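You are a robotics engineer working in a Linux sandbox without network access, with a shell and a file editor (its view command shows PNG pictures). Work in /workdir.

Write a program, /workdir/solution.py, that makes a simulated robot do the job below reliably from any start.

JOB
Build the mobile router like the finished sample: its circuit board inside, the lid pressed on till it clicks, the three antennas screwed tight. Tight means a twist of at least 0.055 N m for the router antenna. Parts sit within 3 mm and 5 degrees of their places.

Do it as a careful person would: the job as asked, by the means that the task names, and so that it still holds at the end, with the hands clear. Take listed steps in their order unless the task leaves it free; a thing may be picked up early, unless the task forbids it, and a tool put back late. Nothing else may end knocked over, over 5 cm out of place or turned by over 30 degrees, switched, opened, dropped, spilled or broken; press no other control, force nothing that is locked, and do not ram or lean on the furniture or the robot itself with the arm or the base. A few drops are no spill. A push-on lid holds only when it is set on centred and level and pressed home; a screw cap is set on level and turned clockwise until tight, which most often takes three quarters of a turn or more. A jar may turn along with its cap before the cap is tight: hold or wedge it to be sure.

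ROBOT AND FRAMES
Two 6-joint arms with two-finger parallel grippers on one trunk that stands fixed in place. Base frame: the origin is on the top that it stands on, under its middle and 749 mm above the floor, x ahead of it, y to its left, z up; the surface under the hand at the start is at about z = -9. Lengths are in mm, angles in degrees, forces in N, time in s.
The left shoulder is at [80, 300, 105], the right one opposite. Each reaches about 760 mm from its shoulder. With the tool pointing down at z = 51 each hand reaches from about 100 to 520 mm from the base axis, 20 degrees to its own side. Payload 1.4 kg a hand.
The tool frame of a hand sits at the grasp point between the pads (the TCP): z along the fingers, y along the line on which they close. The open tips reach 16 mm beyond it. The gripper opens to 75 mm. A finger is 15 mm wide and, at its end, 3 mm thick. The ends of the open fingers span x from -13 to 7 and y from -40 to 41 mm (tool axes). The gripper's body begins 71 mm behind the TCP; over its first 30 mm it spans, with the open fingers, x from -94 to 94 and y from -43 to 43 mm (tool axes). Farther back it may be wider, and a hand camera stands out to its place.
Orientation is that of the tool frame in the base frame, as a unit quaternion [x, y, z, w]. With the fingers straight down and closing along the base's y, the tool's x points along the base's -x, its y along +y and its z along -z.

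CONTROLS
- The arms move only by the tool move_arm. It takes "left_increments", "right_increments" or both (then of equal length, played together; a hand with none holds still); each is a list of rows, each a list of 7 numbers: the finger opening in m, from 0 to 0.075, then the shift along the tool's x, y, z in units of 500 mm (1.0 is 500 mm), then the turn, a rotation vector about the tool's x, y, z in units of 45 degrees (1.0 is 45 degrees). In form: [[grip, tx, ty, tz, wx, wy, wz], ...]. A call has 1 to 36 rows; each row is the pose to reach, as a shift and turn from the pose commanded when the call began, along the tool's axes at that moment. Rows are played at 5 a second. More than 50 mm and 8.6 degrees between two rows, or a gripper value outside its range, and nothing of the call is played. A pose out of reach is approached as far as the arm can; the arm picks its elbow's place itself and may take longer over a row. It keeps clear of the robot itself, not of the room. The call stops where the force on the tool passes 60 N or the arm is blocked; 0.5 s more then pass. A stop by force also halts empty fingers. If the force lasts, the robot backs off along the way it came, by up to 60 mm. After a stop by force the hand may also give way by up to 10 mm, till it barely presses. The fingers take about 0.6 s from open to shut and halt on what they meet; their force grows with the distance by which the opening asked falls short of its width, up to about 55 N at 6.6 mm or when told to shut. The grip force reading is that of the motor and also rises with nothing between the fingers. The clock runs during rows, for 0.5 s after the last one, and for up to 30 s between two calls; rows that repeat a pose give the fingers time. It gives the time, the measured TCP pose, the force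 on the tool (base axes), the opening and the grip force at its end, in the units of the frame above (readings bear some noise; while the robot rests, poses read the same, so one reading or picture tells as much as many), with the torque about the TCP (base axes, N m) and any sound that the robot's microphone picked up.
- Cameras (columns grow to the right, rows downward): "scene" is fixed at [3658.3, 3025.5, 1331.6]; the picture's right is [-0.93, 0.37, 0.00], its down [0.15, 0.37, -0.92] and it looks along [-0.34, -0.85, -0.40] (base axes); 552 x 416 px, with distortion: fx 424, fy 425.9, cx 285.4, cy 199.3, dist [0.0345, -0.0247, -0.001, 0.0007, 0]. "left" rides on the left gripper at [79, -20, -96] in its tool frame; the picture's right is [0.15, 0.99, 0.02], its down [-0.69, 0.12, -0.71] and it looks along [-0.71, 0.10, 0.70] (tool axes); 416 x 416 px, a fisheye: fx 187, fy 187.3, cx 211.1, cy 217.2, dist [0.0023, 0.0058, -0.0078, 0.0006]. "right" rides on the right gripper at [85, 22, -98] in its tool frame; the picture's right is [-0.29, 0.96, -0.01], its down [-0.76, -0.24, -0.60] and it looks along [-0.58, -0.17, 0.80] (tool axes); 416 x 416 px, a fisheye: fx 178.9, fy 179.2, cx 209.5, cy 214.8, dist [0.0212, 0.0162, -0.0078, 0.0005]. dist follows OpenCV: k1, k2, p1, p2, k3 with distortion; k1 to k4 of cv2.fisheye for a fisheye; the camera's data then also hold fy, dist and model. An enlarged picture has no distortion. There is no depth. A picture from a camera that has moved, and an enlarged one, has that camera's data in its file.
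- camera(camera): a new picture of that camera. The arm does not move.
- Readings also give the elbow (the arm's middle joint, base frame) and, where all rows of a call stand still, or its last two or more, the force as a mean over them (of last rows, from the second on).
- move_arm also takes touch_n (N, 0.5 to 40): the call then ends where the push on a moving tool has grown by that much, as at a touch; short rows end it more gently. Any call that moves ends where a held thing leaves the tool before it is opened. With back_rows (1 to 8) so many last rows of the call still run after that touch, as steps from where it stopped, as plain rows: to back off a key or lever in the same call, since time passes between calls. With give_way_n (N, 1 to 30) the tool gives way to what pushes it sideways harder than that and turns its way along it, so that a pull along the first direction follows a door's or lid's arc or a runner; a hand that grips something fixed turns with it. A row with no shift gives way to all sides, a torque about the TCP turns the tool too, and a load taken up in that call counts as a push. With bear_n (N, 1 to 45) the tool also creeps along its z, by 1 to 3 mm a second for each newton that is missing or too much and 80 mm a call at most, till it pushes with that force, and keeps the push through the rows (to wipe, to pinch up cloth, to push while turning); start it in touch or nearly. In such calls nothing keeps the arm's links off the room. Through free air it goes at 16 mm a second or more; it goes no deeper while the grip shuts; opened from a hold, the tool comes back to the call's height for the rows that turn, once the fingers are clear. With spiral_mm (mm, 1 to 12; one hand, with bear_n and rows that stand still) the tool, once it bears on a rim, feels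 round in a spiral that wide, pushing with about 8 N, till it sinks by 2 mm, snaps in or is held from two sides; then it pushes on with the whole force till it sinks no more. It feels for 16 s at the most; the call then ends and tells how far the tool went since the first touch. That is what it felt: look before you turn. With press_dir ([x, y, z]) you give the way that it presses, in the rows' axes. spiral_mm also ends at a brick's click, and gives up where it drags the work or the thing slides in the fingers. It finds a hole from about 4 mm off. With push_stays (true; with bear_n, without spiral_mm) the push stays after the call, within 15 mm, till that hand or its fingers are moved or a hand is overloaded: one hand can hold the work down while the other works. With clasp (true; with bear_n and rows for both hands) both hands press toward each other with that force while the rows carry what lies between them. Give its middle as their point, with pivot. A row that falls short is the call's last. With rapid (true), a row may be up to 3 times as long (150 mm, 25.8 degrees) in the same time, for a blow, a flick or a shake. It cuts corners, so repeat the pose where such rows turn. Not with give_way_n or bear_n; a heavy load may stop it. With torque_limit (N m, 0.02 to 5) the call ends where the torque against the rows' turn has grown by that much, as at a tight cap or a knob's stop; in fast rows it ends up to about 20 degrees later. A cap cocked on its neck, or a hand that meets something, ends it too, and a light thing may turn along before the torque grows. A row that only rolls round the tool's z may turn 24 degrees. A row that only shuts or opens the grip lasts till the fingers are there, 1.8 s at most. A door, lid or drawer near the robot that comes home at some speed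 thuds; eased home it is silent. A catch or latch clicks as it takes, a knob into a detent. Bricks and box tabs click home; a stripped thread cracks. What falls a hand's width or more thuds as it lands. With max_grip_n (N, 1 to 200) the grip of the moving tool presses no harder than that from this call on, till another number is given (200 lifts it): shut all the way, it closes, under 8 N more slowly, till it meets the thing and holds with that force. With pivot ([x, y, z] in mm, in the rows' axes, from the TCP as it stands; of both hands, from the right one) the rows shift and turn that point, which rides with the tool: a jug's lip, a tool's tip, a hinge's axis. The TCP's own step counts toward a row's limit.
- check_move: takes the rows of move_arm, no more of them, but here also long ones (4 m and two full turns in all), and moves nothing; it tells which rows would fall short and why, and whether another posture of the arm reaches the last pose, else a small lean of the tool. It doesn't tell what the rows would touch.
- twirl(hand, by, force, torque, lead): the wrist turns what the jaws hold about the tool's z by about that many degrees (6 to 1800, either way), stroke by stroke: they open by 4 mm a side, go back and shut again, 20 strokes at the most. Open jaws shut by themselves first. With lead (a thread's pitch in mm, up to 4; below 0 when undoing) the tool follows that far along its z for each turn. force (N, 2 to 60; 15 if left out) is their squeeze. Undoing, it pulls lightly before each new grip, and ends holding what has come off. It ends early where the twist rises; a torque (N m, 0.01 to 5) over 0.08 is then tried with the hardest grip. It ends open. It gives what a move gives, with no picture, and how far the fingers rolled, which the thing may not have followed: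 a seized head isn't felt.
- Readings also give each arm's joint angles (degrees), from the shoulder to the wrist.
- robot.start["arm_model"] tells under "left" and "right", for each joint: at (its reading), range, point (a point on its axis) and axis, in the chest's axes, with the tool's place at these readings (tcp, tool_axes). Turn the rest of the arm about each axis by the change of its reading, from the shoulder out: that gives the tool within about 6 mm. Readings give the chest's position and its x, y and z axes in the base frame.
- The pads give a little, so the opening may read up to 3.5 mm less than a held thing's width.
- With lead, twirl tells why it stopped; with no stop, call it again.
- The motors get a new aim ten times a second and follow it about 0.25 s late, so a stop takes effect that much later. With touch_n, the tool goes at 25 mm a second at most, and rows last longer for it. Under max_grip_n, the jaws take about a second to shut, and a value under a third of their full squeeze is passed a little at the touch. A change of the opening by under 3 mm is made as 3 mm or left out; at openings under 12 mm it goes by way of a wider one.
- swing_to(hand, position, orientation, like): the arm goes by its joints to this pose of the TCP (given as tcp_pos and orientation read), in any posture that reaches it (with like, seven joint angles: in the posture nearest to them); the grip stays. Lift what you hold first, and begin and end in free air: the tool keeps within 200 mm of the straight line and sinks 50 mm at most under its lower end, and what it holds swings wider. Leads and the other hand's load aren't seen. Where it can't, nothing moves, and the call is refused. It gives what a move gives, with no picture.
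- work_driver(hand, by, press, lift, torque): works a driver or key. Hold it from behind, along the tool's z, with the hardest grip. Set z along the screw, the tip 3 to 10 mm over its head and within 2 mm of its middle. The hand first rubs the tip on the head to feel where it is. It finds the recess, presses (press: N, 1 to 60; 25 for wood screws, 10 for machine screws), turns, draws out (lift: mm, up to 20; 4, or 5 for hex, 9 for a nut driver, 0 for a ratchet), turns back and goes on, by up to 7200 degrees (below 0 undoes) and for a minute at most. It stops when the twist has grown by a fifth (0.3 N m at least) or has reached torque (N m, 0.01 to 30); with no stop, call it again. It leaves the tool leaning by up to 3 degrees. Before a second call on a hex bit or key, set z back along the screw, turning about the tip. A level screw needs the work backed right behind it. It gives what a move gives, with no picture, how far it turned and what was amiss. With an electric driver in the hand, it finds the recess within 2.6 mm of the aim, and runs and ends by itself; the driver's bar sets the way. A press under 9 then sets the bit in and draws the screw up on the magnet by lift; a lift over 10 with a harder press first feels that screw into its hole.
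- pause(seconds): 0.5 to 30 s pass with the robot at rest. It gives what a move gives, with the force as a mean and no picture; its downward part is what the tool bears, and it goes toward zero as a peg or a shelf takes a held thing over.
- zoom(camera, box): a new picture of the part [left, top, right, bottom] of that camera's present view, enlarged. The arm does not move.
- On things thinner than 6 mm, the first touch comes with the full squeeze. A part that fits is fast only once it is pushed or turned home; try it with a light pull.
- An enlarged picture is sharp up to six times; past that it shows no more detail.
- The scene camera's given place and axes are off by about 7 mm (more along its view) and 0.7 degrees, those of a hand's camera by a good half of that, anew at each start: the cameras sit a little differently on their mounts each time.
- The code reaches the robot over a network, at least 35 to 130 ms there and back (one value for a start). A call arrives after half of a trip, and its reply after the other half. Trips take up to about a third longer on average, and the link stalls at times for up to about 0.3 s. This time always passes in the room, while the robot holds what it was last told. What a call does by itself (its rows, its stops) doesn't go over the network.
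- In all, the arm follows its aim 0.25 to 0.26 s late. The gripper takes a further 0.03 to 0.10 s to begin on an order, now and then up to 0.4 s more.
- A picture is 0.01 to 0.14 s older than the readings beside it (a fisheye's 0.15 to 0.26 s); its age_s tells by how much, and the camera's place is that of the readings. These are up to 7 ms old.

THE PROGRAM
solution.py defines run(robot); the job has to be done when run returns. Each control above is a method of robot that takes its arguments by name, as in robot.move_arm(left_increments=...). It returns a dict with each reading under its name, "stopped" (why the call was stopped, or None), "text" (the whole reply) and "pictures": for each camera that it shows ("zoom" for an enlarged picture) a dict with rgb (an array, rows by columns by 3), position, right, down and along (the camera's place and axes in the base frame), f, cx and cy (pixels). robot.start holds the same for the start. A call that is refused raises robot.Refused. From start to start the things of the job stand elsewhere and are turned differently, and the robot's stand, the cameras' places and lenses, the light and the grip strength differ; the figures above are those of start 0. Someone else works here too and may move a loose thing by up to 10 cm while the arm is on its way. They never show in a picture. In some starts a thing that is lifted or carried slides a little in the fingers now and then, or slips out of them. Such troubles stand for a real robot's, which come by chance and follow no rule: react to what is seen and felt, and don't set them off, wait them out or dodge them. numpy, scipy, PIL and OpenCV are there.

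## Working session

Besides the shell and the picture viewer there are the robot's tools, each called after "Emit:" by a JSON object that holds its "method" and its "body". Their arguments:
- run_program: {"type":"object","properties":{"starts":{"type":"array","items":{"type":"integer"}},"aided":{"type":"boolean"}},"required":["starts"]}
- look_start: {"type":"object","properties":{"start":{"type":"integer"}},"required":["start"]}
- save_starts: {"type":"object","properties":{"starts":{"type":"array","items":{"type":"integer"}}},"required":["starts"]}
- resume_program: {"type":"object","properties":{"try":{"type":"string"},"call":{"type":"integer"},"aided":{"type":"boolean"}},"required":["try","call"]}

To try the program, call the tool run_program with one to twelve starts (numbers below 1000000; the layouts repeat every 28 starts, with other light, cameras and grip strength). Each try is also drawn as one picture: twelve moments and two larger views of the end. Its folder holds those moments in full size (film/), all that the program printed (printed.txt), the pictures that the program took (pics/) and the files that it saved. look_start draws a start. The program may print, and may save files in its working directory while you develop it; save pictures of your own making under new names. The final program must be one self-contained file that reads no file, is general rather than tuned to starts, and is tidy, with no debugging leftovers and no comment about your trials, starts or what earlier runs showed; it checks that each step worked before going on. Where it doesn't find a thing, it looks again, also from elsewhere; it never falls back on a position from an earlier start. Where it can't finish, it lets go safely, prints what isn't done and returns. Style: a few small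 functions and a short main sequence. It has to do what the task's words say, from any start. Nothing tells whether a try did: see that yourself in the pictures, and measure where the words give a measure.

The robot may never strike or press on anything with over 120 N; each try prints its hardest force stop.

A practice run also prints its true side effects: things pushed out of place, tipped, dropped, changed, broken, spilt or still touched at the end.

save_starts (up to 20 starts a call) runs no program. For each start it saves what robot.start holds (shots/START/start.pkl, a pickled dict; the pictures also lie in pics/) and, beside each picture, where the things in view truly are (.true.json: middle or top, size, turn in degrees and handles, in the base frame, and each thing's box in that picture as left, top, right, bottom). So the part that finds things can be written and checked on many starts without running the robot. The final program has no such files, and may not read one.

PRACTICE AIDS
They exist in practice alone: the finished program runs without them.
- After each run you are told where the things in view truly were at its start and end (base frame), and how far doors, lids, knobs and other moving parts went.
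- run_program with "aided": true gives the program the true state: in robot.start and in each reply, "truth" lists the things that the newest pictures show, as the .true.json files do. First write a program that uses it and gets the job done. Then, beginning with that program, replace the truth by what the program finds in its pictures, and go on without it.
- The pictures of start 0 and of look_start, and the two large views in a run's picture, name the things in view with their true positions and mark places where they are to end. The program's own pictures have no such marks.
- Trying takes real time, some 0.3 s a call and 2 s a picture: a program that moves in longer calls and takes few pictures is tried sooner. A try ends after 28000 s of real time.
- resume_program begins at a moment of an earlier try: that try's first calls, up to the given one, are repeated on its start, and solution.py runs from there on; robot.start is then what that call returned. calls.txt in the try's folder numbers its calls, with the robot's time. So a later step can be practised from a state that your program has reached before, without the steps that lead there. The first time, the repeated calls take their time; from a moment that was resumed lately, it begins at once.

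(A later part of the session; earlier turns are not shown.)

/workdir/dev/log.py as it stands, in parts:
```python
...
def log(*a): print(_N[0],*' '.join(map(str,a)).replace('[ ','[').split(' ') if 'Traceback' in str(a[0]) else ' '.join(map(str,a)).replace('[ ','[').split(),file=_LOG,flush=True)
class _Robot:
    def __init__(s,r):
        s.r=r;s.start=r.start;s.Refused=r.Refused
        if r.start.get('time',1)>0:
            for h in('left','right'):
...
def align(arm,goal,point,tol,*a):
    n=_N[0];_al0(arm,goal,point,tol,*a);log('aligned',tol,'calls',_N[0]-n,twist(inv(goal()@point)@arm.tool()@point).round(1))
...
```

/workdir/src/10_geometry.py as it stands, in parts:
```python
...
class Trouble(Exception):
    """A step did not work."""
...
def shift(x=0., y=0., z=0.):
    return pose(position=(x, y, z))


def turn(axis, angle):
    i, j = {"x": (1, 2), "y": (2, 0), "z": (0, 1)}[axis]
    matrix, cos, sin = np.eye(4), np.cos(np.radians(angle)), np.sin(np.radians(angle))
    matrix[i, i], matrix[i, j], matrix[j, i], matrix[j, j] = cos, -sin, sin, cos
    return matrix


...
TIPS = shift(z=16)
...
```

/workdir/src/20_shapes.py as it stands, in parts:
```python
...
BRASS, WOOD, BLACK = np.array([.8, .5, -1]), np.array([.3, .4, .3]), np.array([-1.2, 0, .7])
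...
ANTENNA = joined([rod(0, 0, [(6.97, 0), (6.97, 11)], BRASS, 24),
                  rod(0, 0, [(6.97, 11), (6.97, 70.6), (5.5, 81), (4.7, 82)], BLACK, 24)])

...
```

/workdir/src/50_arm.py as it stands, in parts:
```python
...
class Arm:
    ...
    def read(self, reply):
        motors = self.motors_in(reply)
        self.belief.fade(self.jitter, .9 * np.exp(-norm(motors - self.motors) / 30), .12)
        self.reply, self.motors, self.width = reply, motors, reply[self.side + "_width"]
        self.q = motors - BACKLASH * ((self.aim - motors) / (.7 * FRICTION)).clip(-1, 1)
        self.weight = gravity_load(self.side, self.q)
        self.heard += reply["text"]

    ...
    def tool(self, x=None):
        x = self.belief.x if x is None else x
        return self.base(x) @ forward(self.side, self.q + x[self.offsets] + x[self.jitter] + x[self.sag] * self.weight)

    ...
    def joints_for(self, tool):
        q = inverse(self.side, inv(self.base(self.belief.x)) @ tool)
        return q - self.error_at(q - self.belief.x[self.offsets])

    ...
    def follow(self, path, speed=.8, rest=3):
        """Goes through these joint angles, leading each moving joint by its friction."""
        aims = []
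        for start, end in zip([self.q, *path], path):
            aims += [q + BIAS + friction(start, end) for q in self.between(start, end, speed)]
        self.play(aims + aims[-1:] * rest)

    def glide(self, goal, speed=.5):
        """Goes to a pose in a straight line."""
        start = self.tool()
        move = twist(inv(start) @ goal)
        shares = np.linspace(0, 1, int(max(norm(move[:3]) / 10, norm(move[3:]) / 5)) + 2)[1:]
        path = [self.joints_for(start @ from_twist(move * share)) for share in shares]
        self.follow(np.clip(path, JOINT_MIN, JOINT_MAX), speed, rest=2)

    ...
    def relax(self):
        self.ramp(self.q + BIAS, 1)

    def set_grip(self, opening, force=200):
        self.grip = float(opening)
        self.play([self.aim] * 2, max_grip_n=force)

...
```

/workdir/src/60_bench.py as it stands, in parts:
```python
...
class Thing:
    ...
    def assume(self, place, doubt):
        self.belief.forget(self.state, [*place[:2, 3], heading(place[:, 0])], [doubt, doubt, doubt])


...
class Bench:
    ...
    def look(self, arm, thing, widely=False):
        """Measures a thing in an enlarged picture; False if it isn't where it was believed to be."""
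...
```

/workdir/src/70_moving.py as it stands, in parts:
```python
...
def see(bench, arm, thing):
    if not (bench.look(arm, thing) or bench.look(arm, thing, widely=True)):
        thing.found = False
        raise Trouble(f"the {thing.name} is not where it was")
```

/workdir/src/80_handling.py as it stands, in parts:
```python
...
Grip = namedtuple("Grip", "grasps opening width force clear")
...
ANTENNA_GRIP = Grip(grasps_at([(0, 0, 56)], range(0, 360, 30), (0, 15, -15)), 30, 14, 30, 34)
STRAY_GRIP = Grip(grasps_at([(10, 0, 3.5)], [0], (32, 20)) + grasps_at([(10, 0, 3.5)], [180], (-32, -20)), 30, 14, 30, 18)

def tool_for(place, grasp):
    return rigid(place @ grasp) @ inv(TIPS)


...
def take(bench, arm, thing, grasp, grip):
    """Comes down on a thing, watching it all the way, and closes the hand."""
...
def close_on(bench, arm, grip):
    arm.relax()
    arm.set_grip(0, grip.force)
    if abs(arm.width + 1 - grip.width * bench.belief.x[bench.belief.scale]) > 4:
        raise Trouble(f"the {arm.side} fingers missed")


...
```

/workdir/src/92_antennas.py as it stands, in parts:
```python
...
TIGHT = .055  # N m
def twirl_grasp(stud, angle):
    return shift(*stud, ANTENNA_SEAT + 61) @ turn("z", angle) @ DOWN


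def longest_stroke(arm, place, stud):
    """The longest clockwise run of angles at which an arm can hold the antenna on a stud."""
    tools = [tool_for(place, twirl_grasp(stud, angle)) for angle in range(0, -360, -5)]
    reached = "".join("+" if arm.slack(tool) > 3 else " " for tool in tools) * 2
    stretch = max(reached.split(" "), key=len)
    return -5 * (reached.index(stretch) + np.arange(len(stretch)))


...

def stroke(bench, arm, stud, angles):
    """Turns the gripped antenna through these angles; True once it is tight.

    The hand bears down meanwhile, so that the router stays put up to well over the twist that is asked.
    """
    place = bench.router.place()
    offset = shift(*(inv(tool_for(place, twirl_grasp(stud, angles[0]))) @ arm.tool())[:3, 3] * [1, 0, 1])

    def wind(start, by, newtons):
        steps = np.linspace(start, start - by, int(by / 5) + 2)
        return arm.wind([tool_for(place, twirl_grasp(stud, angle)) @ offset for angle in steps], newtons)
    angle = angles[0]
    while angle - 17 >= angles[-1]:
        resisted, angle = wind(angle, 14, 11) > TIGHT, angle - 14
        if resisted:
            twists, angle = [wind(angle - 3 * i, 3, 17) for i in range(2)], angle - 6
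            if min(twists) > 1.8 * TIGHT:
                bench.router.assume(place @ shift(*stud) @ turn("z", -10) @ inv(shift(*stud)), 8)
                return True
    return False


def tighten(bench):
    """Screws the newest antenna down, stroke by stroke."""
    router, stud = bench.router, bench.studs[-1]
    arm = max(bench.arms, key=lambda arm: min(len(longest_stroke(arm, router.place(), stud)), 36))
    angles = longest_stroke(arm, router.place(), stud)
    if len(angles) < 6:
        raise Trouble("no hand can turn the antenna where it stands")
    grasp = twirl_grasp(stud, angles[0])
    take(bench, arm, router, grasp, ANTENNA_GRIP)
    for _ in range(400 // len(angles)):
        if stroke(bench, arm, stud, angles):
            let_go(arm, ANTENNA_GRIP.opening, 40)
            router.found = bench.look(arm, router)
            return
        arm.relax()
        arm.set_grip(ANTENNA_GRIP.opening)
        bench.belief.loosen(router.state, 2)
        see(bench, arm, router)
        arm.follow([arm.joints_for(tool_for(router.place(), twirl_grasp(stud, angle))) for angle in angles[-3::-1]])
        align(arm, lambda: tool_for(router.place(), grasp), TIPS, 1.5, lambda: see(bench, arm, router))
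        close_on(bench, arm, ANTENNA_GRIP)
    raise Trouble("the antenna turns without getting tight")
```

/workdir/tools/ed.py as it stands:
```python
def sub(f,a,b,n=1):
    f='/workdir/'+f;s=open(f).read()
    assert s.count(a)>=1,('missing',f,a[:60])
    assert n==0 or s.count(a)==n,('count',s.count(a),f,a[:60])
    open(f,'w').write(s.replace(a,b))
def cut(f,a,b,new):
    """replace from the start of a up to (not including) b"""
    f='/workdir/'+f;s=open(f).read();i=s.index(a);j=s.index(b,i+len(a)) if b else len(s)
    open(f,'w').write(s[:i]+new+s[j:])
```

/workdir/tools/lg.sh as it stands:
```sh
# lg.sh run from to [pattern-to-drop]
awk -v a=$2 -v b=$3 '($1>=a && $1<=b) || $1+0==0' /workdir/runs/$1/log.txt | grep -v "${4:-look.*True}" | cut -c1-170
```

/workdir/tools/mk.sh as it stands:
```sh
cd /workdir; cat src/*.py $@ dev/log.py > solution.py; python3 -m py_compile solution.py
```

View /workdir/runs/030_start23/film.png

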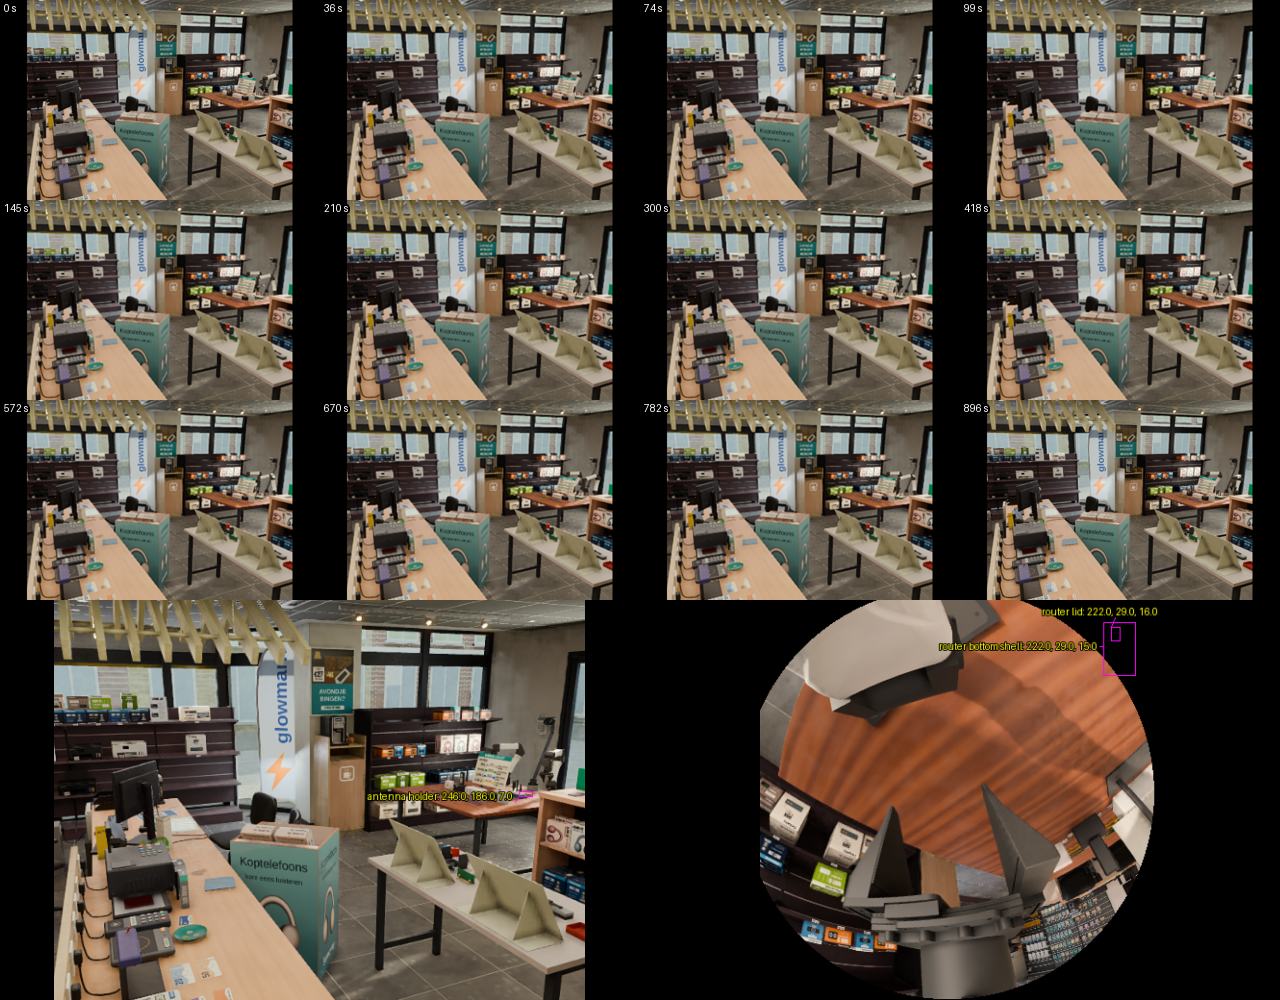

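```bash
cd /workdir && for s in 5 16 22 23; do echo == $s; grep -E -B2 -A3 "stroke . True" runs/030_start$s/log.txt | grep -v -E "aligned|>>|^--"| cut -c1-70; grep scale runs/030_start$s/log.txt | tail -1; done; sh tools/lg.sh 030_start5 367 402 xxx
```

```text
== 5
335 look l shell True 0.95/264 [249 75 -168] d [-0.1 -0.1 -0.1]
367 stroke l True 2 5 8 3 3 6 1 2 2 8 6 7 17 9 12 17 10 8 17 9 11 15 8
371 look l shell True 0.95/310 [248 75 -170] d [-4.1 6.3 7.9]
575 look l shell True 0.95/335 [245 76 -172] d [-0. 0.1 -0.1]
607 stroke l True 6 3 2 4 6 2 4 3 2 8 6 4 15 10 7 11 7 9 12 10 10 9 8 
611 look l shell True 0.93/348 [245 77 187] d [-2.7 0.5 9. ]
835 look l shell True 0.93/407 [245 78 187] d [-0.5 -0. 0. ]
840 stroke l True 13 11 10
844 look l shell True 0.94/410 [245 80 187] d [-2.2 -5.7 9.9]
853 cpu 22.446185812000003
644 sample [358 289 -87] holder [63 105 78] shell [245 77 187] scale [0.95 -1.96]
== 16
395 look l shell True 0.96/301 [182 -65 19] d [-0.1 -0. -0. ]
401 stroke l True 3 7 21 24
405 look l shell True 0.88/286 [181 -65 19] d [1.9 1.1 9.7]
566 look l shell True 0.89/355 [181 -63 19] d [-0.1 -0. -0. ]
585 stroke l True -1 1 0 0 0 3 3 0 2 2 0 0 0 5 14 23 24
589 look l shell True 0.89/323 [176 -54 11] d [-0.5 2.1 1.8]
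734 look l shell True 0.88/321 [175 -51 10] d [-0.1 0.1 0.1]
754 stroke l True 3 2 4 2 1 2 0 4 2 4 1 4 6 7 5 21 26 23
758 look l shell True 0.82/378 [172 -59 -3] d [-1.4 -0.6 -3. ]
767 cpu 23.393019975999998
620 sample [394 207 -88] holder [157 142 -53] shell [176 -54 11] scale [0.98 -4. ]
== 22
299 look l shell True 0.92/307 [275 80 16] d [0. 0.4 0. ]
321 stroke l True 3 3 2 3 4 4 4 6 5 5 5 4 3 4 7 4 8 9 21 20
325 look l shell True 0.85/286 [273 76 11] d [-0.4 3.2 4.5]
512 look l shell True 0.88/352 [276 76 10] d [0. 0. 0.]
533 stroke l True 4 3 2 5 1 3 1 3 3 3 -1 1 4 6 7 3 22 28 23
537 look l shell True 0.77/282 [273 75 -7] d [-0.6 -0.1 -6.9]
703 look l shell True 0.79/365 [275 76 -8] d [0.1 -0. -0.1]
722 stroke l True 1 3 4 0 1 1 3 2 3 0 1 7 2 4 16 22 22
726 look l shell True 0.62/269 [275 82 -14] d [0.9 -1.3 3.8]
735 cpu 19.654145500000002
568 sample [380 307 -85] holder [164 99 85] shell [273 75 -7] scale [0.96 -8.36]
== 23
319 look l shell True 0.95/263 [234 25 -155] d [-0.1 -0.1 0.1]
332 stroke l True 3 3 4 6 3 5 3 4 9 10 11
336 look l shell True 0.95/321 [234 24 -156] d [-4.4 5.5 9.8]
491 look l shell True 0.89/295 [234 25 -156] d [0.1 -0.2 -0.1]
509 stroke l True 7 5 4 4 3 4 6 0 1 5 9 10 10 11 12 12
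513 look l shell True 0.94/377 [233 25 -157] d [-3.1 -0.7 9.6]
665 look l shell True 0.90/400 [231 26 -157] d [0.2 0.1 0.1]
676 stroke l True 1 2 5 10 7 10 14 10 15
680 look l shell True 0.80/358 [231 27 -157] d [-0.4 -6.7 10. ]
688 cpu 22.444635152
544 sample [398 244 -85] holder [255 184 86] shell [233 25 -157] scale [1. -6.77]
367 stroke l True 2 5 8 3 3 6 1 2 2 8 6 7 17 9 12 17 10 8 17 9 11 15 8 9 13 5 13 13 14 13
371 look l shell True 0.95/310 [248 75 -170] d [-4.1 6.3 7.9]
371 >> set_antenna []
371 >> pull_antenna ['left']
374 look l holder True 0.84/181 [63 105 78] d [0.3 -0.9 -0.2]
376 look l holder True 0.89/187 [63 105 78] d [-0.1 -0. 0.1]
378 look l holder True 0.85/180 [63 105 78] d [-0.3 -0. -0.1]
378 aligned 2 calls 3 [-0.9 0.5 0.5 -0.1 -0.3 -0.1]
380 look l holder True 0.87/180 [63 106 78] d [0.4 0.2 0.1]
382 look l holder True 0.90/186 [63 106 78] d [-0.2 -0. 0. ]
382 aligned 1 calls 3 [-0.6 0.6 -0.4 -0.1 -0.4 -0.2]
385 >> lower_onto_studs ['left']
388 look l shell True 0.93/299 [248 75 -170] d [0.5 0.1 0.1]
389 measure 0.89 [0.1 -0.6 -0.1 0.2 0.1 -0.1]
391 look l shell True 0.94/298 [249 74 -170] d [0.1 -0.1 0. ]
391 aligned 2.5 calls 1 [-0.2 1.2 -0.4 -0.1 0.1 0. ]
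392 measure 0.88 [-0.1 0. -0.2 0. -0. -0.1]
394 look l shell True 0.94/297 [249 74 -170] d [0. 0. -0.]
396 look l shell True 0.94/297 [249 74 -170] d [0. -0.1 0. ]
398 look l shell True 0.93/296 [249 74 -170] d [-0. -0.1 -0.1]
400 look l shell True 0.94/298 [248 74 -170] d [-0.1 -0. -0. ]
402 look l shell True 0.94/298 [249 74 -170] d [0. 0. 0.]
```

```bash
cd /workdir && python3 tools/show.py 030_start22 3 1.2 726 726r 703 102 104 537
```

```text
(no output)
```

View /workdir/v/t.jpg

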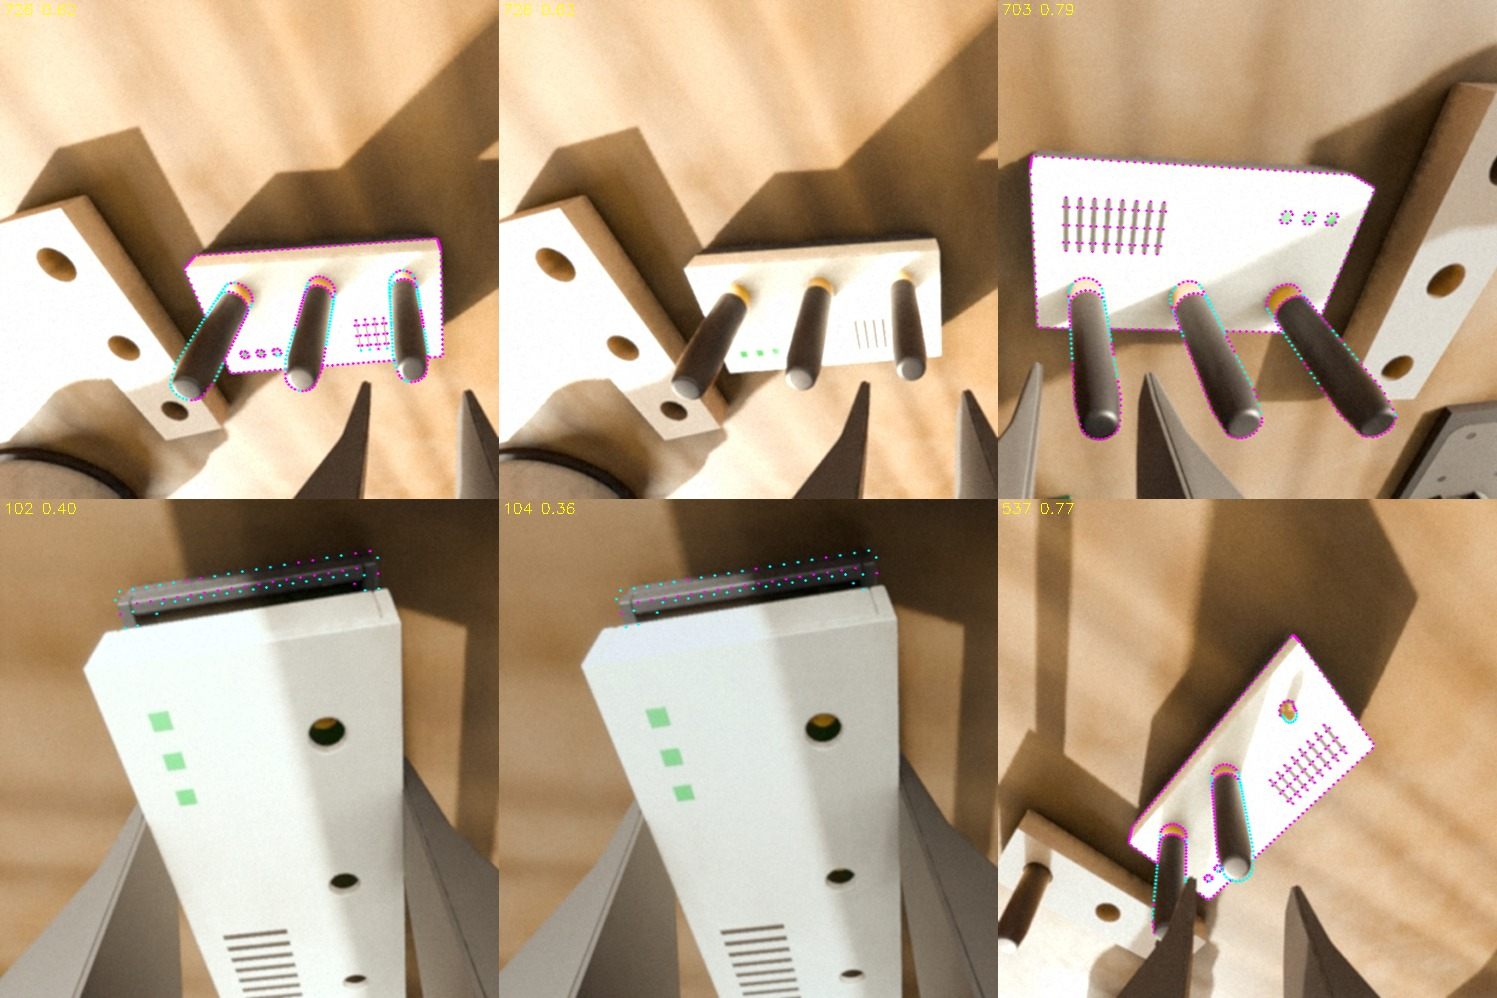

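```bash
cd /workdir && cat > /tmp/e.py <<'E'
exec(open('/workdir/tools/ed.py').read())
sub('src/20_shapes.py','(4.7, 82)], BLACK, 24)])','(4.7, 82)], BLACK, 24, gap=5)])')
sub('src/80_handling.py','''STRAY_GRIP = ''','''SCREW_GRIP = Grip([], 28, 14, 50, 30)
STRAY_GRIP = ''')
cut('src/92_antennas.py','def stroke(',None,'''def stroke(bench, arm, stud, angles):
    """Turns the gripped antenna through these angles, or until it is tight; gives how far it went.

    The hand bears down meanwhile, so that the router stays put up to well over the twist that is asked.
    """
    place = bench.router.place()
    offset = shift(*(inv(tool_for(place, twirl_grasp(stud, angles[0]))) @ arm.tool())[:3, 3] * [1, 0, 1])
    angle, newtons, twists = angles[0], 16, [0, 1.5 * TIGHT]
    while angle - 12 >= angles[-1] and min(twists[-2:]) < 2 * TIGHT:
        steps = np.linspace(angle, angle - 4, 2) if twists[-1] > TIGHT else np.linspace(angle, angle - 14, 4)
        twists.append(arm.wind([tool_for(place, twirl_grasp(stud, step)) @ offset for step in steps], newtons))
        angle, newtons = steps[-1], min(newtons + 5, 16 if twists[-1] > 2 * TIGHT else 21) if twists[-1] > TIGHT else 11
    return angles[0] - angle


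def tighten(bench):
    """Screws the newest antenna down, stroke by stroke, until a fresh grip finds it tight from the outset."""
    router, stud = bench.router, bench.studs[-1]
    arm = max(bench.arms, key=lambda arm: min(len(longest_stroke(arm, router.place(), stud)), 36))
    angles = longest_stroke(arm, router.place(), stud)
    if len(angles) < 10:
        raise Trouble("no hand can turn the antenna where it stands")
    take(bench, arm, router, twirl_grasp(stud, angles[0]), SCREW_GRIP)
    for _ in range(450 // len(angles)):
        before, turned = router.place(), stroke(bench, arm, stud, angles)
        arm.relax()
        arm.set_grip(SCREW_GRIP.opening)
        follow_router(bench, arm, stud)
        if turned < 25:
            arm.glide(shift(z=40) @ arm.tool())
            return
        way_back = [tool_for(before, twirl_grasp(stud, angle)) for angle in angles[int(turned / 5) - 1:0:-1]]
        angles = longest_stroke(arm, router.place(), stud)
        grasp = twirl_grasp(stud, angles[0])
        arm.follow([arm.joints_for(tool) for tool in (*way_back, tool_for(router.place(), grasp))])
        align(arm, lambda: tool_for(router.place(), grasp), TIPS, 1.5, lambda: see(bench, arm, router))
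        close_on(bench, arm, SCREW_GRIP)
    raise Trouble("the antenna turns without getting tight")
''')
sub('src/92_antennas.py','''def tighten(''','''def follow_router(bench, arm, stud):
    """Finds the router again after a stroke, which may have turned it about the stud."""
    before = bench.router.place()
    for angle in (-4, -18, -32):
        bench.router.assume(before @ shift(*stud) @ turn("z", angle) @ inv(shift(*stud)), 4)
        if bench.look(arm, bench.router):
            return
    see(bench, arm, bench.router)


def tighten(''')
E
python3 /tmp/e.py && sh tools/mk.sh
cat > tools/sum.py <<'E'
import sys,glob,re,numpy as np
# sum.py RUN : one block per start with what is unusual
for d in sorted(glob.glob(f'/workdir/runs/{sys.argv[1]}_start*'),key=lambda d:int(d.split('start')[-1])):
    L=[l.rstrip() for l in open(d+'/log.txt')];out=[];tw=[];tot=0;free=[];sc={};ms=[];dips=0;al=0
    for l in L:
        w=l.split()
        if len(w)<2: continue
        if w[1]=='stroke':
            t=list(map(int,w[4:]));tot+=float(w[3])
            if float(w[3])<25: tw.append(f'{w[2]}{tot:.0f}:{last[-2:]}{t}'.replace(' ',''));tot=0
            elif min(t[-2:])<11: free+=t[:-3]
            last=t
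        elif w[1]=='look':
            m=re.search(r'(\w+) (True|False) ([\d.]+)/(\d+)',l)
            if m[2]=='True' and int(m[4])>60: sc.setdefault(m[1],[]).append(float(m[3]))
        elif w[1]=='measure':
            ms.append(float(w[2]));v=np.array(l.split('[')[1].rstrip(' ]').split(),float)
            if abs(v[:3]).max()>3 or abs(v[3:5]).max()>3: out.append(f'{w[0]} slid {w[2]} {v[:5].round().astype(int)}')
        elif w[1]=='dip': dips+=1
        elif w[1]=='aligned': al+=int(w[4])>=32
        elif 'TROUBLE' in l or 'Error' in l or ('heard' in l and 'snap' not in l) : out.append(l[:110])
    print(d.split('start')[-1],f'calls {L[-1].split()[0]} dips {dips} unaligned {al} moves {sum("set_down" in l for l in L)} free {max(free+[0])} low',*[f'{k[0]}{min(v):.2f}' for k,v in sc.items()],f'm{min(ms+[1]):.2f}',*tw)
    for o in out[:int(sys.argv[2]) if len(sys.argv)>2 else 8]: print('    ',o)
E
```

```text
(no output)
```

Emit:
{"method": "run_program", "body": {"starts": [0,1,2,3,4,6,7,8,9,10,11,12]}}

```text
start 0: the program ran to its end; ended at 526 s after 551 calls; force stops 0; side effects: none; picture: runs/031_start0/film.png
truly, at the start (base frame, mm): router bottom shell middle [111.0, -151.0, 11.0], turned 12.0 degrees; router circuit board middle [277.0, -19.0, 0.0], turned 51.0 degrees; router lid middle [420.0, -294.0, 1.0], turned -87.0 degrees; antenna holder middle [207.0, 168.0, 4.0], turned -123.0 degrees
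truly, at the end (base frame, mm): router bottom shell middle [111.0, -151.0, 11.0], turned 12.0 degrees; router circuit board middle [218.0, -97.0, 0.0], turned -56.0 degrees; router lid middle [420.0, -294.0, 1.0], turned -87.0 degrees; antenna holder middle [207.0, 168.0, 4.0], turned -123.0 degrees
insert_board: the left arm stopped: out of reach
insert_board: the left arm stopped: out of reach
insert_board: the left arm stopped: out of reach
insert_board: the left arm stopped: out of reach
insert_board: the left arm stopped: out of reach
insert_board: the left arm stopped: out of reach
Not done: insert_board, lay_lid_on, press_lid, make_room_to_screw, set_antenna, tighten, set_antenna, tighten, set_antenna, tighten

start 1: the program ran to its end; ended at 894 s after 632 calls; force stops 0; side effects: none; picture: runs/031_start1/film.png
truly, at the start (base frame, mm): router bottom shell middle [348.0, 45.0, 20.0], turned 139.0 degrees; router circuit board middle [213.0, -168.0, 9.0], turned -164.0 degrees; router lid middle [408.0, -130.0, 9.0], turned -40.0 degrees
truly, at the end (base frame, mm): router bottom shell middle [348.0, 44.0, 20.0], turned 140.0 degrees; router circuit board middle [347.0, 44.0, 15.0], turned 140.0 degrees; router lid middle [408.0, -130.0, 9.0], turned -40.0 degrees
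insert_board: the left arm stopped: the board slipped out
insert_board: the board is nowhere to be seen
insert_board: the board is nowhere to be seen
insert_board: the board is nowhere to be seen
insert_board: the board is nowhere to be seen
insert_board: the board is nowhere to be seen
Not done: insert_board, lay_lid_on, press_lid, make_room_to_screw, set_antenna, tighten, set_antenna, tighten, set_antenna, tighten

start 2: the program ran to its end; ended at 1139 s after 820 calls; force stops 0; side effects: none; picture: runs/031_start2/film.png
truly, at the start (base frame, mm): router bottom shell middle [200.0, -226.0, 19.0], turned 110.0 degrees; router circuit board middle [333.0, -19.0, 8.0], turned 96.0 degrees; router lid middle [384.0, -216.0, 8.0], turned -159.0 degrees
truly, at the end (base frame, mm): router bottom shell middle [157.0, 40.0, 19.0], turned 85.0 degrees; router circuit board middle [157.0, 40.0, 14.0], turned 85.0 degrees; router lid middle [157.0, 40.0, 21.0], turned 86.0 degrees; router antenna middle [142.0, 42.0, 74.0], turned -166.0 degrees; router antenna middle [146.0, 85.0, 74.0], turned 132.0 degrees; router antenna middle [138.0, -2.0, 74.0], turned -102.0 degrees; antenna holder middle [235.0, 98.0, 11.0], turned -82.0 degrees
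The router is built.

start 3: the program ran to its end; ended at 2 s after 2 calls; force stops 0; side effects: none; picture: runs/031_start3/film.png
truly, at the start (base frame, mm): router bottom shell middle [129.0, 92.0, 17.0], turned 54.0 degrees; router circuit board middle [269.0, 58.0, 6.0], turned 50.0 degrees; router lid middle [335.0, -229.0, 6.0], turned 140.0 degrees; router antenna middle [303.0, 312.0, 43.0], turned 30.0 degrees; router antenna middle [318.0, 269.0, 43.0], turned 162.0 degrees; router antenna middle [334.0, 226.0, 43.0], turned 159.0 degrees; antenna holder middle [318.0, 269.0, 9.0], turned -70.0 degrees
truly, at the end (base frame, mm): router bottom shell middle [129.0, 92.0, 17.0], turned 54.0 degrees; router circuit board middle [269.0, 58.0, 6.0], turned 50.0 degrees; router lid middle [335.0, -229.0, 6.0], turned 140.0 degrees; router antenna middle [303.0, 312.0, 43.0], turned 30.0 degrees; router antenna middle [318.0, 269.0, 43.0], turned 162.0 degrees; router antenna middle [334.0, 226.0, 43.0], turned 159.0 degrees; antenna holder middle [318.0, 269.0, 9.0], turned -70.0 degrees
CRASH Trouble('the left arm stopped: stopped in row 5 (left hand): the arm was blocked; the commanded pose is now the measured one')

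start 4: the program ran to its end; ended at 1063 s after 795 calls; force stops 0; side effects: none; picture: runs/031_start4/film.png
truly, at the start (base frame, mm): router bottom shell middle [215.0, -62.0, 11.0], turned -148.0 degrees; router circuit board middle [419.0, 71.0, 0.0], turned -16.0 degrees; router lid middle [392.0, -306.0, 1.0], turned -129.0 degrees; router antenna middle [175.0, 68.0, 37.0], turned -176.0 degrees; antenna holder middle [146.0, 102.0, 4.0], turned -49.0 degrees
truly, at the end (base frame, mm): router bottom shell middle [183.0, -40.0, 11.0], turned -40.0 degrees; router circuit board middle [183.0, -40.0, 6.0], turned -40.0 degrees; router lid middle [183.0, -40.0, 13.0], turned -40.0 degrees; router antenna middle [224.0, -57.0, 63.0], turned -116.0 degrees; router antenna middle [192.0, -30.0, 63.0], turned -79.0 degrees; router antenna middle [159.0, -2.0, 63.0], turned 129.0 degrees; antenna holder middle [148.0, 100.0, 4.0], turned -49.0 degrees
The router is built.

start 6: the program ran to its end; ended at 1352 s after 1155 calls; force stops 0; side effects: none; picture: runs/031_start6/film.png
truly, at the start (base frame, mm): router bottom shell middle [322.0, -76.0, 11.0], turned -55.0 degrees; router circuit board middle [204.0, -193.0, 0.0], turned 175.0 degrees; router antenna middle [268.0, 125.0, 36.0], turned -126.0 degrees; router antenna middle [298.0, 92.0, 36.0], turned -177.0 degrees; router antenna middle [328.0, 60.0, 36.0], turned -14.0 degrees; antenna holder middle [298.0, 92.0, 4.0], turned -47.0 degrees
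truly, at the end (base frame, mm): router bottom shell middle [208.0, -28.0, 11.0], turned -19.0 degrees; router lid middle [208.0, -28.0, 13.0], turned -20.0 degrees; router antenna middle [174.0, -1.0, 62.0], turned -52.0 degrees; router antenna middle [252.0, -28.0, 62.0], turned -148.0 degrees; router antenna middle [213.0, -15.0, 62.0], turned 121.0 degrees; antenna holder middle [298.0, 92.0, 4.0], turned -47.0 degrees
insert_board: the board does not go onto the studs
lay_lid_on: the lid is not where it was
The router is built.

start 7: the program ran to its end; ended at 177 s after 140 calls; force stops 0; side effects: none; picture: runs/031_start7/film.png
truly, at the start (base frame, mm): router bottom shell middle [323.0, -31.0, 16.0], turned -179.0 degrees; router circuit board middle [359.0, -259.0, 5.0], turned -39.0 degrees; router lid middle [101.0, -125.0, 5.0], turned -163.0 degrees; router antenna middle [225.0, 133.0, 41.0], turned -27.0 degrees; router antenna middle [256.0, 101.0, 41.0], turned 100.0 degrees; router antenna middle [288.0, 69.0, 41.0], turned -148.0 degrees; antenna holder middle [256.0, 101.0, 8.0], turned -46.0 degrees
truly, at the end (base frame, mm): router bottom shell middle [324.0, -53.0, 16.0], turned -148.0 degrees; router circuit board middle [324.0, -52.0, 11.0], turned -149.0 degrees; router lid middle [101.0, -125.0, 5.0], turned -163.0 degrees; router antenna middle [225.0, 133.0, 41.0], turned -27.0 degrees; router antenna middle [256.0, 101.0, 41.0], turned 100.0 degrees; router antenna middle [288.0, 69.0, 41.0], turned -148.0 degrees; antenna holder middle [256.0, 101.0, 8.0], turned -46.0 degrees
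lay_lid_on: the left arm stopped: out of reach
lay_lid_on: it found no way there; nothing moved
lay_lid_on: it found no way there; nothing moved
lay_lid_on: it found no way there; nothing moved
lay_lid_on: it found no way there; nothing moved
lay_lid_on: it found no way there; nothing moved
withdraw: it found no way there; nothing moved
withdraw: it found no way there; nothing moved
Not done: lay_lid_on, press_lid, make_room_to_screw, set_antenna, tighten, set_antenna, tighten, set_antenna, tighten

start 8: the program ran to its end; ended at 1189 s after 903 calls; force stops 0; side effects: none; picture: runs/031_start8/film.png
truly, at the start (base frame, mm): router bottom shell middle [312.0, -144.0, 19.0], turned -79.0 degrees; router circuit board middle [347.0, -269.0, 8.0], turned 45.0 degrees; router lid middle [158.0, -94.0, 8.0], turned -56.0 degrees; router antenna middle [263.0, 159.0, 45.0], turned 163.0 degrees; router antenna middle [274.0, 115.0, 45.0], turned -68.0 degrees; router antenna middle [284.0, 71.0, 45.0], turned -52.0 degrees; antenna holder middle [274.0, 115.0, 11.0], turned -77.0 degrees
truly, at the end (base frame, mm): router bottom shell middle [238.0, -39.0, 19.0], turned -60.0 degrees; router lid middle [238.0, -39.0, 21.0], turned -61.0 degrees; router antenna middle [271.0, -68.0, 71.0], turned 105.0 degrees; router antenna middle [250.0, -32.0, 71.0], turned 176.0 degrees; router antenna middle [230.0, 5.0, 71.0], turned 115.0 degrees; antenna holder middle [274.0, 114.0, 11.0], turned -77.0 degrees
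lay_lid_on: the lid is not where it was
The router is built.

start 9: the program ran to its end; ended at 204 s after 144 calls; force stops 0; side effects: none; picture: runs/031_start9/film.png
truly, at the start (base frame, mm): router bottom shell middle [299.0, -229.0, 10.0], turned 173.0 degrees; router lid middle [252.0, -50.0, 0.0], turned 86.0 degrees
truly, at the end (base frame, mm): router bottom shell middle [299.0, -229.0, 10.0], turned 173.0 degrees; router circuit board middle [79.0, -164.0, 0.0], turned -31.0 degrees; router lid middle [252.0, -50.0, 0.0], turned 86.0 degrees; router antenna middle [91.0, 44.0, 35.0], turned 45.0 degrees; router antenna middle [91.0, 1.0, 35.0], turned 49.0 degrees; router antenna middle [90.0, -43.0, 35.0], turned 46.0 degrees; antenna holder middle [91.0, 1.0, 3.0], turned -91.0 degrees
insert_board: no hand can get at the board
insert_board: no hand can get at the board
insert_board: no hand can get at the board
insert_board: no hand can get at the board
insert_board: no hand can get at the board
insert_board: no hand can get at the board
Not done: insert_board, lay_lid_on, press_lid, make_room_to_screw, set_antenna, tighten, set_antenna, tighten, set_antenna, tighten

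start 10: the program ran to its end; ended at 1146 s after 1024 calls; force stops 0; side effects: none; picture: runs/031_start10/film.png
truly, at the start (base frame, mm): router bottom shell middle [349.0, 9.0, 20.0], turned -124.0 degrees; router circuit board middle [319.0, -205.0, 8.0], turned -149.0 degrees; router lid middle [165.0, -97.0, 9.0], turned 142.0 degrees; antenna holder middle [230.0, 81.0, 12.0], turned -57.0 degrees
truly, at the end (base frame, mm): router bottom shell middle [306.0, 151.0, 20.0], turned -111.0 degrees; router circuit board middle [306.0, 152.0, 14.0], turned -111.0 degrees; router lid middle [306.0, 151.0, 22.0], turned -110.0 degrees; router antenna middle [304.0, 104.0, 75.0], turned 27.0 degrees; router antenna middle [335.0, 188.0, 75.0], turned -172.0 degrees; router antenna middle [320.0, 146.0, 75.0], turned -97.0 degrees; antenna holder middle [230.0, 81.0, 12.0], turned -57.0 degrees
insert_board: the board is not where it was
lay_lid_on: the lid does not go onto the studs
lay_lid_on: the lid does not go onto the studs
The router is built.

start 11: the program ran to its end; ended at 118 s after 93 calls; force stops 0; side effects: none; picture: runs/031_start11/film.png
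truly, at the start (base frame, mm): router bottom shell middle [319.0, -8.0, 18.0], turned -168.0 degrees; router circuit board middle [323.0, -164.0, 7.0], turned -100.0 degrees; router lid middle [148.0, -3.0, 8.0], turned 84.0 degrees; router antenna middle [275.0, 180.0, 43.0], turned 36.0 degrees; antenna holder middle [245.0, 147.0, 11.0], turned -133.0 degrees
truly, at the end (base frame, mm): router bottom shell middle [319.0, -8.0, 18.0], turned -168.0 degrees; router circuit board middle [231.0, -150.0, 7.0], turned -91.0 degrees; router lid middle [148.0, -3.0, 8.0], turned 84.0 degrees; router antenna middle [275.0, 180.0, 43.0], turned 36.0 degrees; router antenna middle [245.0, 147.0, 43.0], turned -30.0 degrees; router antenna middle [215.0, 115.0, 43.0], turned -106.0 degrees; antenna holder middle [245.0, 147.0, 11.0], turned -133.0 degrees
insert_board: the board is not where it was
insert_board: the right arm stopped: stopped in row 13 (right hand): the arm was blocked (forearm on something outside); the commanded pose is now the measured one
insert_board: the right arm stopped: stopped in row 11 (right hand): the arm was blocked (forearm on something outside); the commanded pose is now the measured one
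insert_board: the right arm stopped: stopped in row 10 (right hand): the arm was blocked (forearm on something outside); the commanded pose is now the measured one
insert_board: the right arm stopped: stopped in row 11 (right hand): the arm was blocked (forearm on something outside); the commanded pose is now the measured one
insert_board: the right arm stopped: stopped in row 11 (right hand): the arm was blocked (forearm on something outside); the commanded pose is now the measured one
Not done: insert_board, lay_lid_on, press_lid, make_room_to_screw, set_antenna, tighten, set_antenna, tighten, set_antenna, tighten

start 12: the program ran to its end; ended at 48 s after 36 calls; force stops 1, the hardest at 68 N; side effects: none; picture: runs/031_start12/film.png
truly, at the start (base frame, mm): router bottom shell middle [161.0, 222.0, 18.0], turned -98.0 degrees; router circuit board middle [282.0, -86.0, 7.0], turned -129.0 degrees; router lid middle [351.0, 168.0, 8.0], turned -28.0 degrees; router antenna middle [463.0, 360.0, 45.0], turned 132.0 degrees; router antenna middle [443.0, 319.0, 45.0], turned -38.0 degrees; router antenna middle [422.0, 278.0, 45.0], turned 68.0 degrees; antenna holder middle [443.0, 319.0, 11.0], turned -117.0 degrees
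truly, at the end (base frame, mm): router bottom shell middle [161.0, 222.0, 18.0], turned -98.0 degrees; router circuit board middle [282.0, -86.0, 7.0], turned -129.0 degrees; router lid middle [351.0, 168.0, 8.0], turned -28.0 degrees; router antenna middle [463.0, 360.0, 45.0], turned 132.0 degrees; router antenna middle [443.0, 319.0, 45.0], turned -38.0 degrees; router antenna middle [422.0, 278.0, 45.0], turned 68.0 degrees; antenna holder middle [443.0, 319.0, 11.0], turned -117.0 degrees
CRASH Trouble('the right arm stopped: stopped in row 15 (right hand): the force on the tool passed its limit at 68 N (the readings are from after the stop); the commanded pose is now the measured one')
```

```bash
cd /workdir && python3 tools/sum.py 031
```

```text
0 calls 551 dips 0 unaligned 8 moves 6 free 0 low b0.66 s0.91 l0.95 s0.64 m0.78
     131 TROUBLE the left arm stopped: out of reach
     163 TROUBLE the left arm stopped: out of reach
     215 slid 0.87 [ 0 -1 -2 -4  1]
     284 TROUBLE the left arm stopped: out of reach
     386 TROUBLE the left arm stopped: out of reach
     490 TROUBLE the left arm stopped: out of reach
     534 TROUBLE the left arm stopped: out of reach
1 calls 632 dips 1 unaligned 0 moves 0 free 0 low s0.86 b0.77 s0.62 l0.98 m0.28
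     69 slid 0.28 [ 5 -5  0  2 -4]
     70 slid 0.71 [ 0 -1 -9 -5  0]
     109 TROUBLE the left arm stopped: the board slipped out
     215 TROUBLE the board is nowhere to be seen
     316 TROUBLE the board is nowhere to be seen
     420 TROUBLE the board is nowhere to be seen
     523 TROUBLE the board is nowhere to be seen
     624 TROUBLE the board is nowhere to be seen
2 calls 820 dips 5 unaligned 0 moves 1 free 7 low s0.87 b0.79 l1.00 s0.60 h0.88 m0.58 l1332:[15,13][23,19] l1332:[20,23][15,13] l1326:[14,18][12,19]
     154 slid 0.95 [ 0  0 -3  0 -2]
3 calls 2 dips 0 unaligned 0 moves 0 free 0 low m1.00
4 calls 795 dips 8 unaligned 0 moves 1 free 7 low s0.84 b0.84 s0.57 l1.00 h0.87 m0.75 l1088:[20,19][26,24] l1088:[35,38][26,31] l1090:[17,28][10,15,22]
6 calls 1155 dips 12 unaligned 2 moves 2 free 6 low s0.84 l0.59 s0.55 b0.69 h0.94 m0.69 l1322:[17,23][20,24] l1322:[15,19][20,23] l1324:[26,35][26,28]
     201 TROUBLE the board does not go onto the studs
     306 TROUBLE the lid is not where it was
     363 slid 0.93 [ 1 -3  0  0  0]
7 calls 140 dips 1 unaligned 0 moves 1 free 0 low s0.86 s0.65 b0.84 l0.97 m0.69
     119 TROUBLE the left arm stopped: out of reach
8 calls 903 dips 5 unaligned 1 moves 2 free 8 low l0.97 s0.74 s0.87 b0.85 h0.83 m0.53 l1254:[12,11][12,15] l1228:[12,14][13,17] r1236:[12,17][12,15]
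     107 TROUBLE the lid is not where it was
9 calls 144 dips 0 unaligned 0 moves 0 free 0 low s0.86 l0.97 b0.89 s0.85 m1.00
     110 TROUBLE no hand can get at the board
     115 TROUBLE no hand can get at the board
     120 TROUBLE no hand can get at the board
     125 TROUBLE no hand can get at the board
     130 TROUBLE no hand can get at the board
     135 TROUBLE no hand can get at the board
10 calls 1024 dips 17 unaligned 1 moves 3 free 4 low l0.99 s0.75 s0.86 b0.87 h0.90 m0.76 l910:[14,14][14,17] l910:[22,29][22,31] l918:[21,28][20,11,23,59]
     51 TROUBLE the board is not where it was
     278 TROUBLE the lid does not go onto the studs
     401 TROUBLE the lid does not go onto the studs
11 calls 93 dips 0 unaligned 0 moves 0 free 0 low l0.99 s0.79 s0.86 b0.75 m1.00
     50 TROUBLE the board is not where it was
     57 TROUBLE the right arm stopped: stopped in row 13 (right hand): the arm was blocked (forearm on something ou
     64 TROUBLE the right arm stopped: stopped in row 11 (right hand): the arm was blocked (forearm on something ou
     71 TROUBLE the right arm stopped: stopped in row 10 (right hand): the arm was blocked (forearm on something ou
     78 TROUBLE the right arm stopped: stopped in row 11 (right hand): the arm was blocked (forearm on something ou
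     85 TROUBLE the right arm stopped: stopped in row 11 (right hand): the arm was blocked (forearm on something ou
12 calls 36 dips 0 unaligned 0 moves 0 free 0 low l0.97 b0.83 s0.90 m1.00
```

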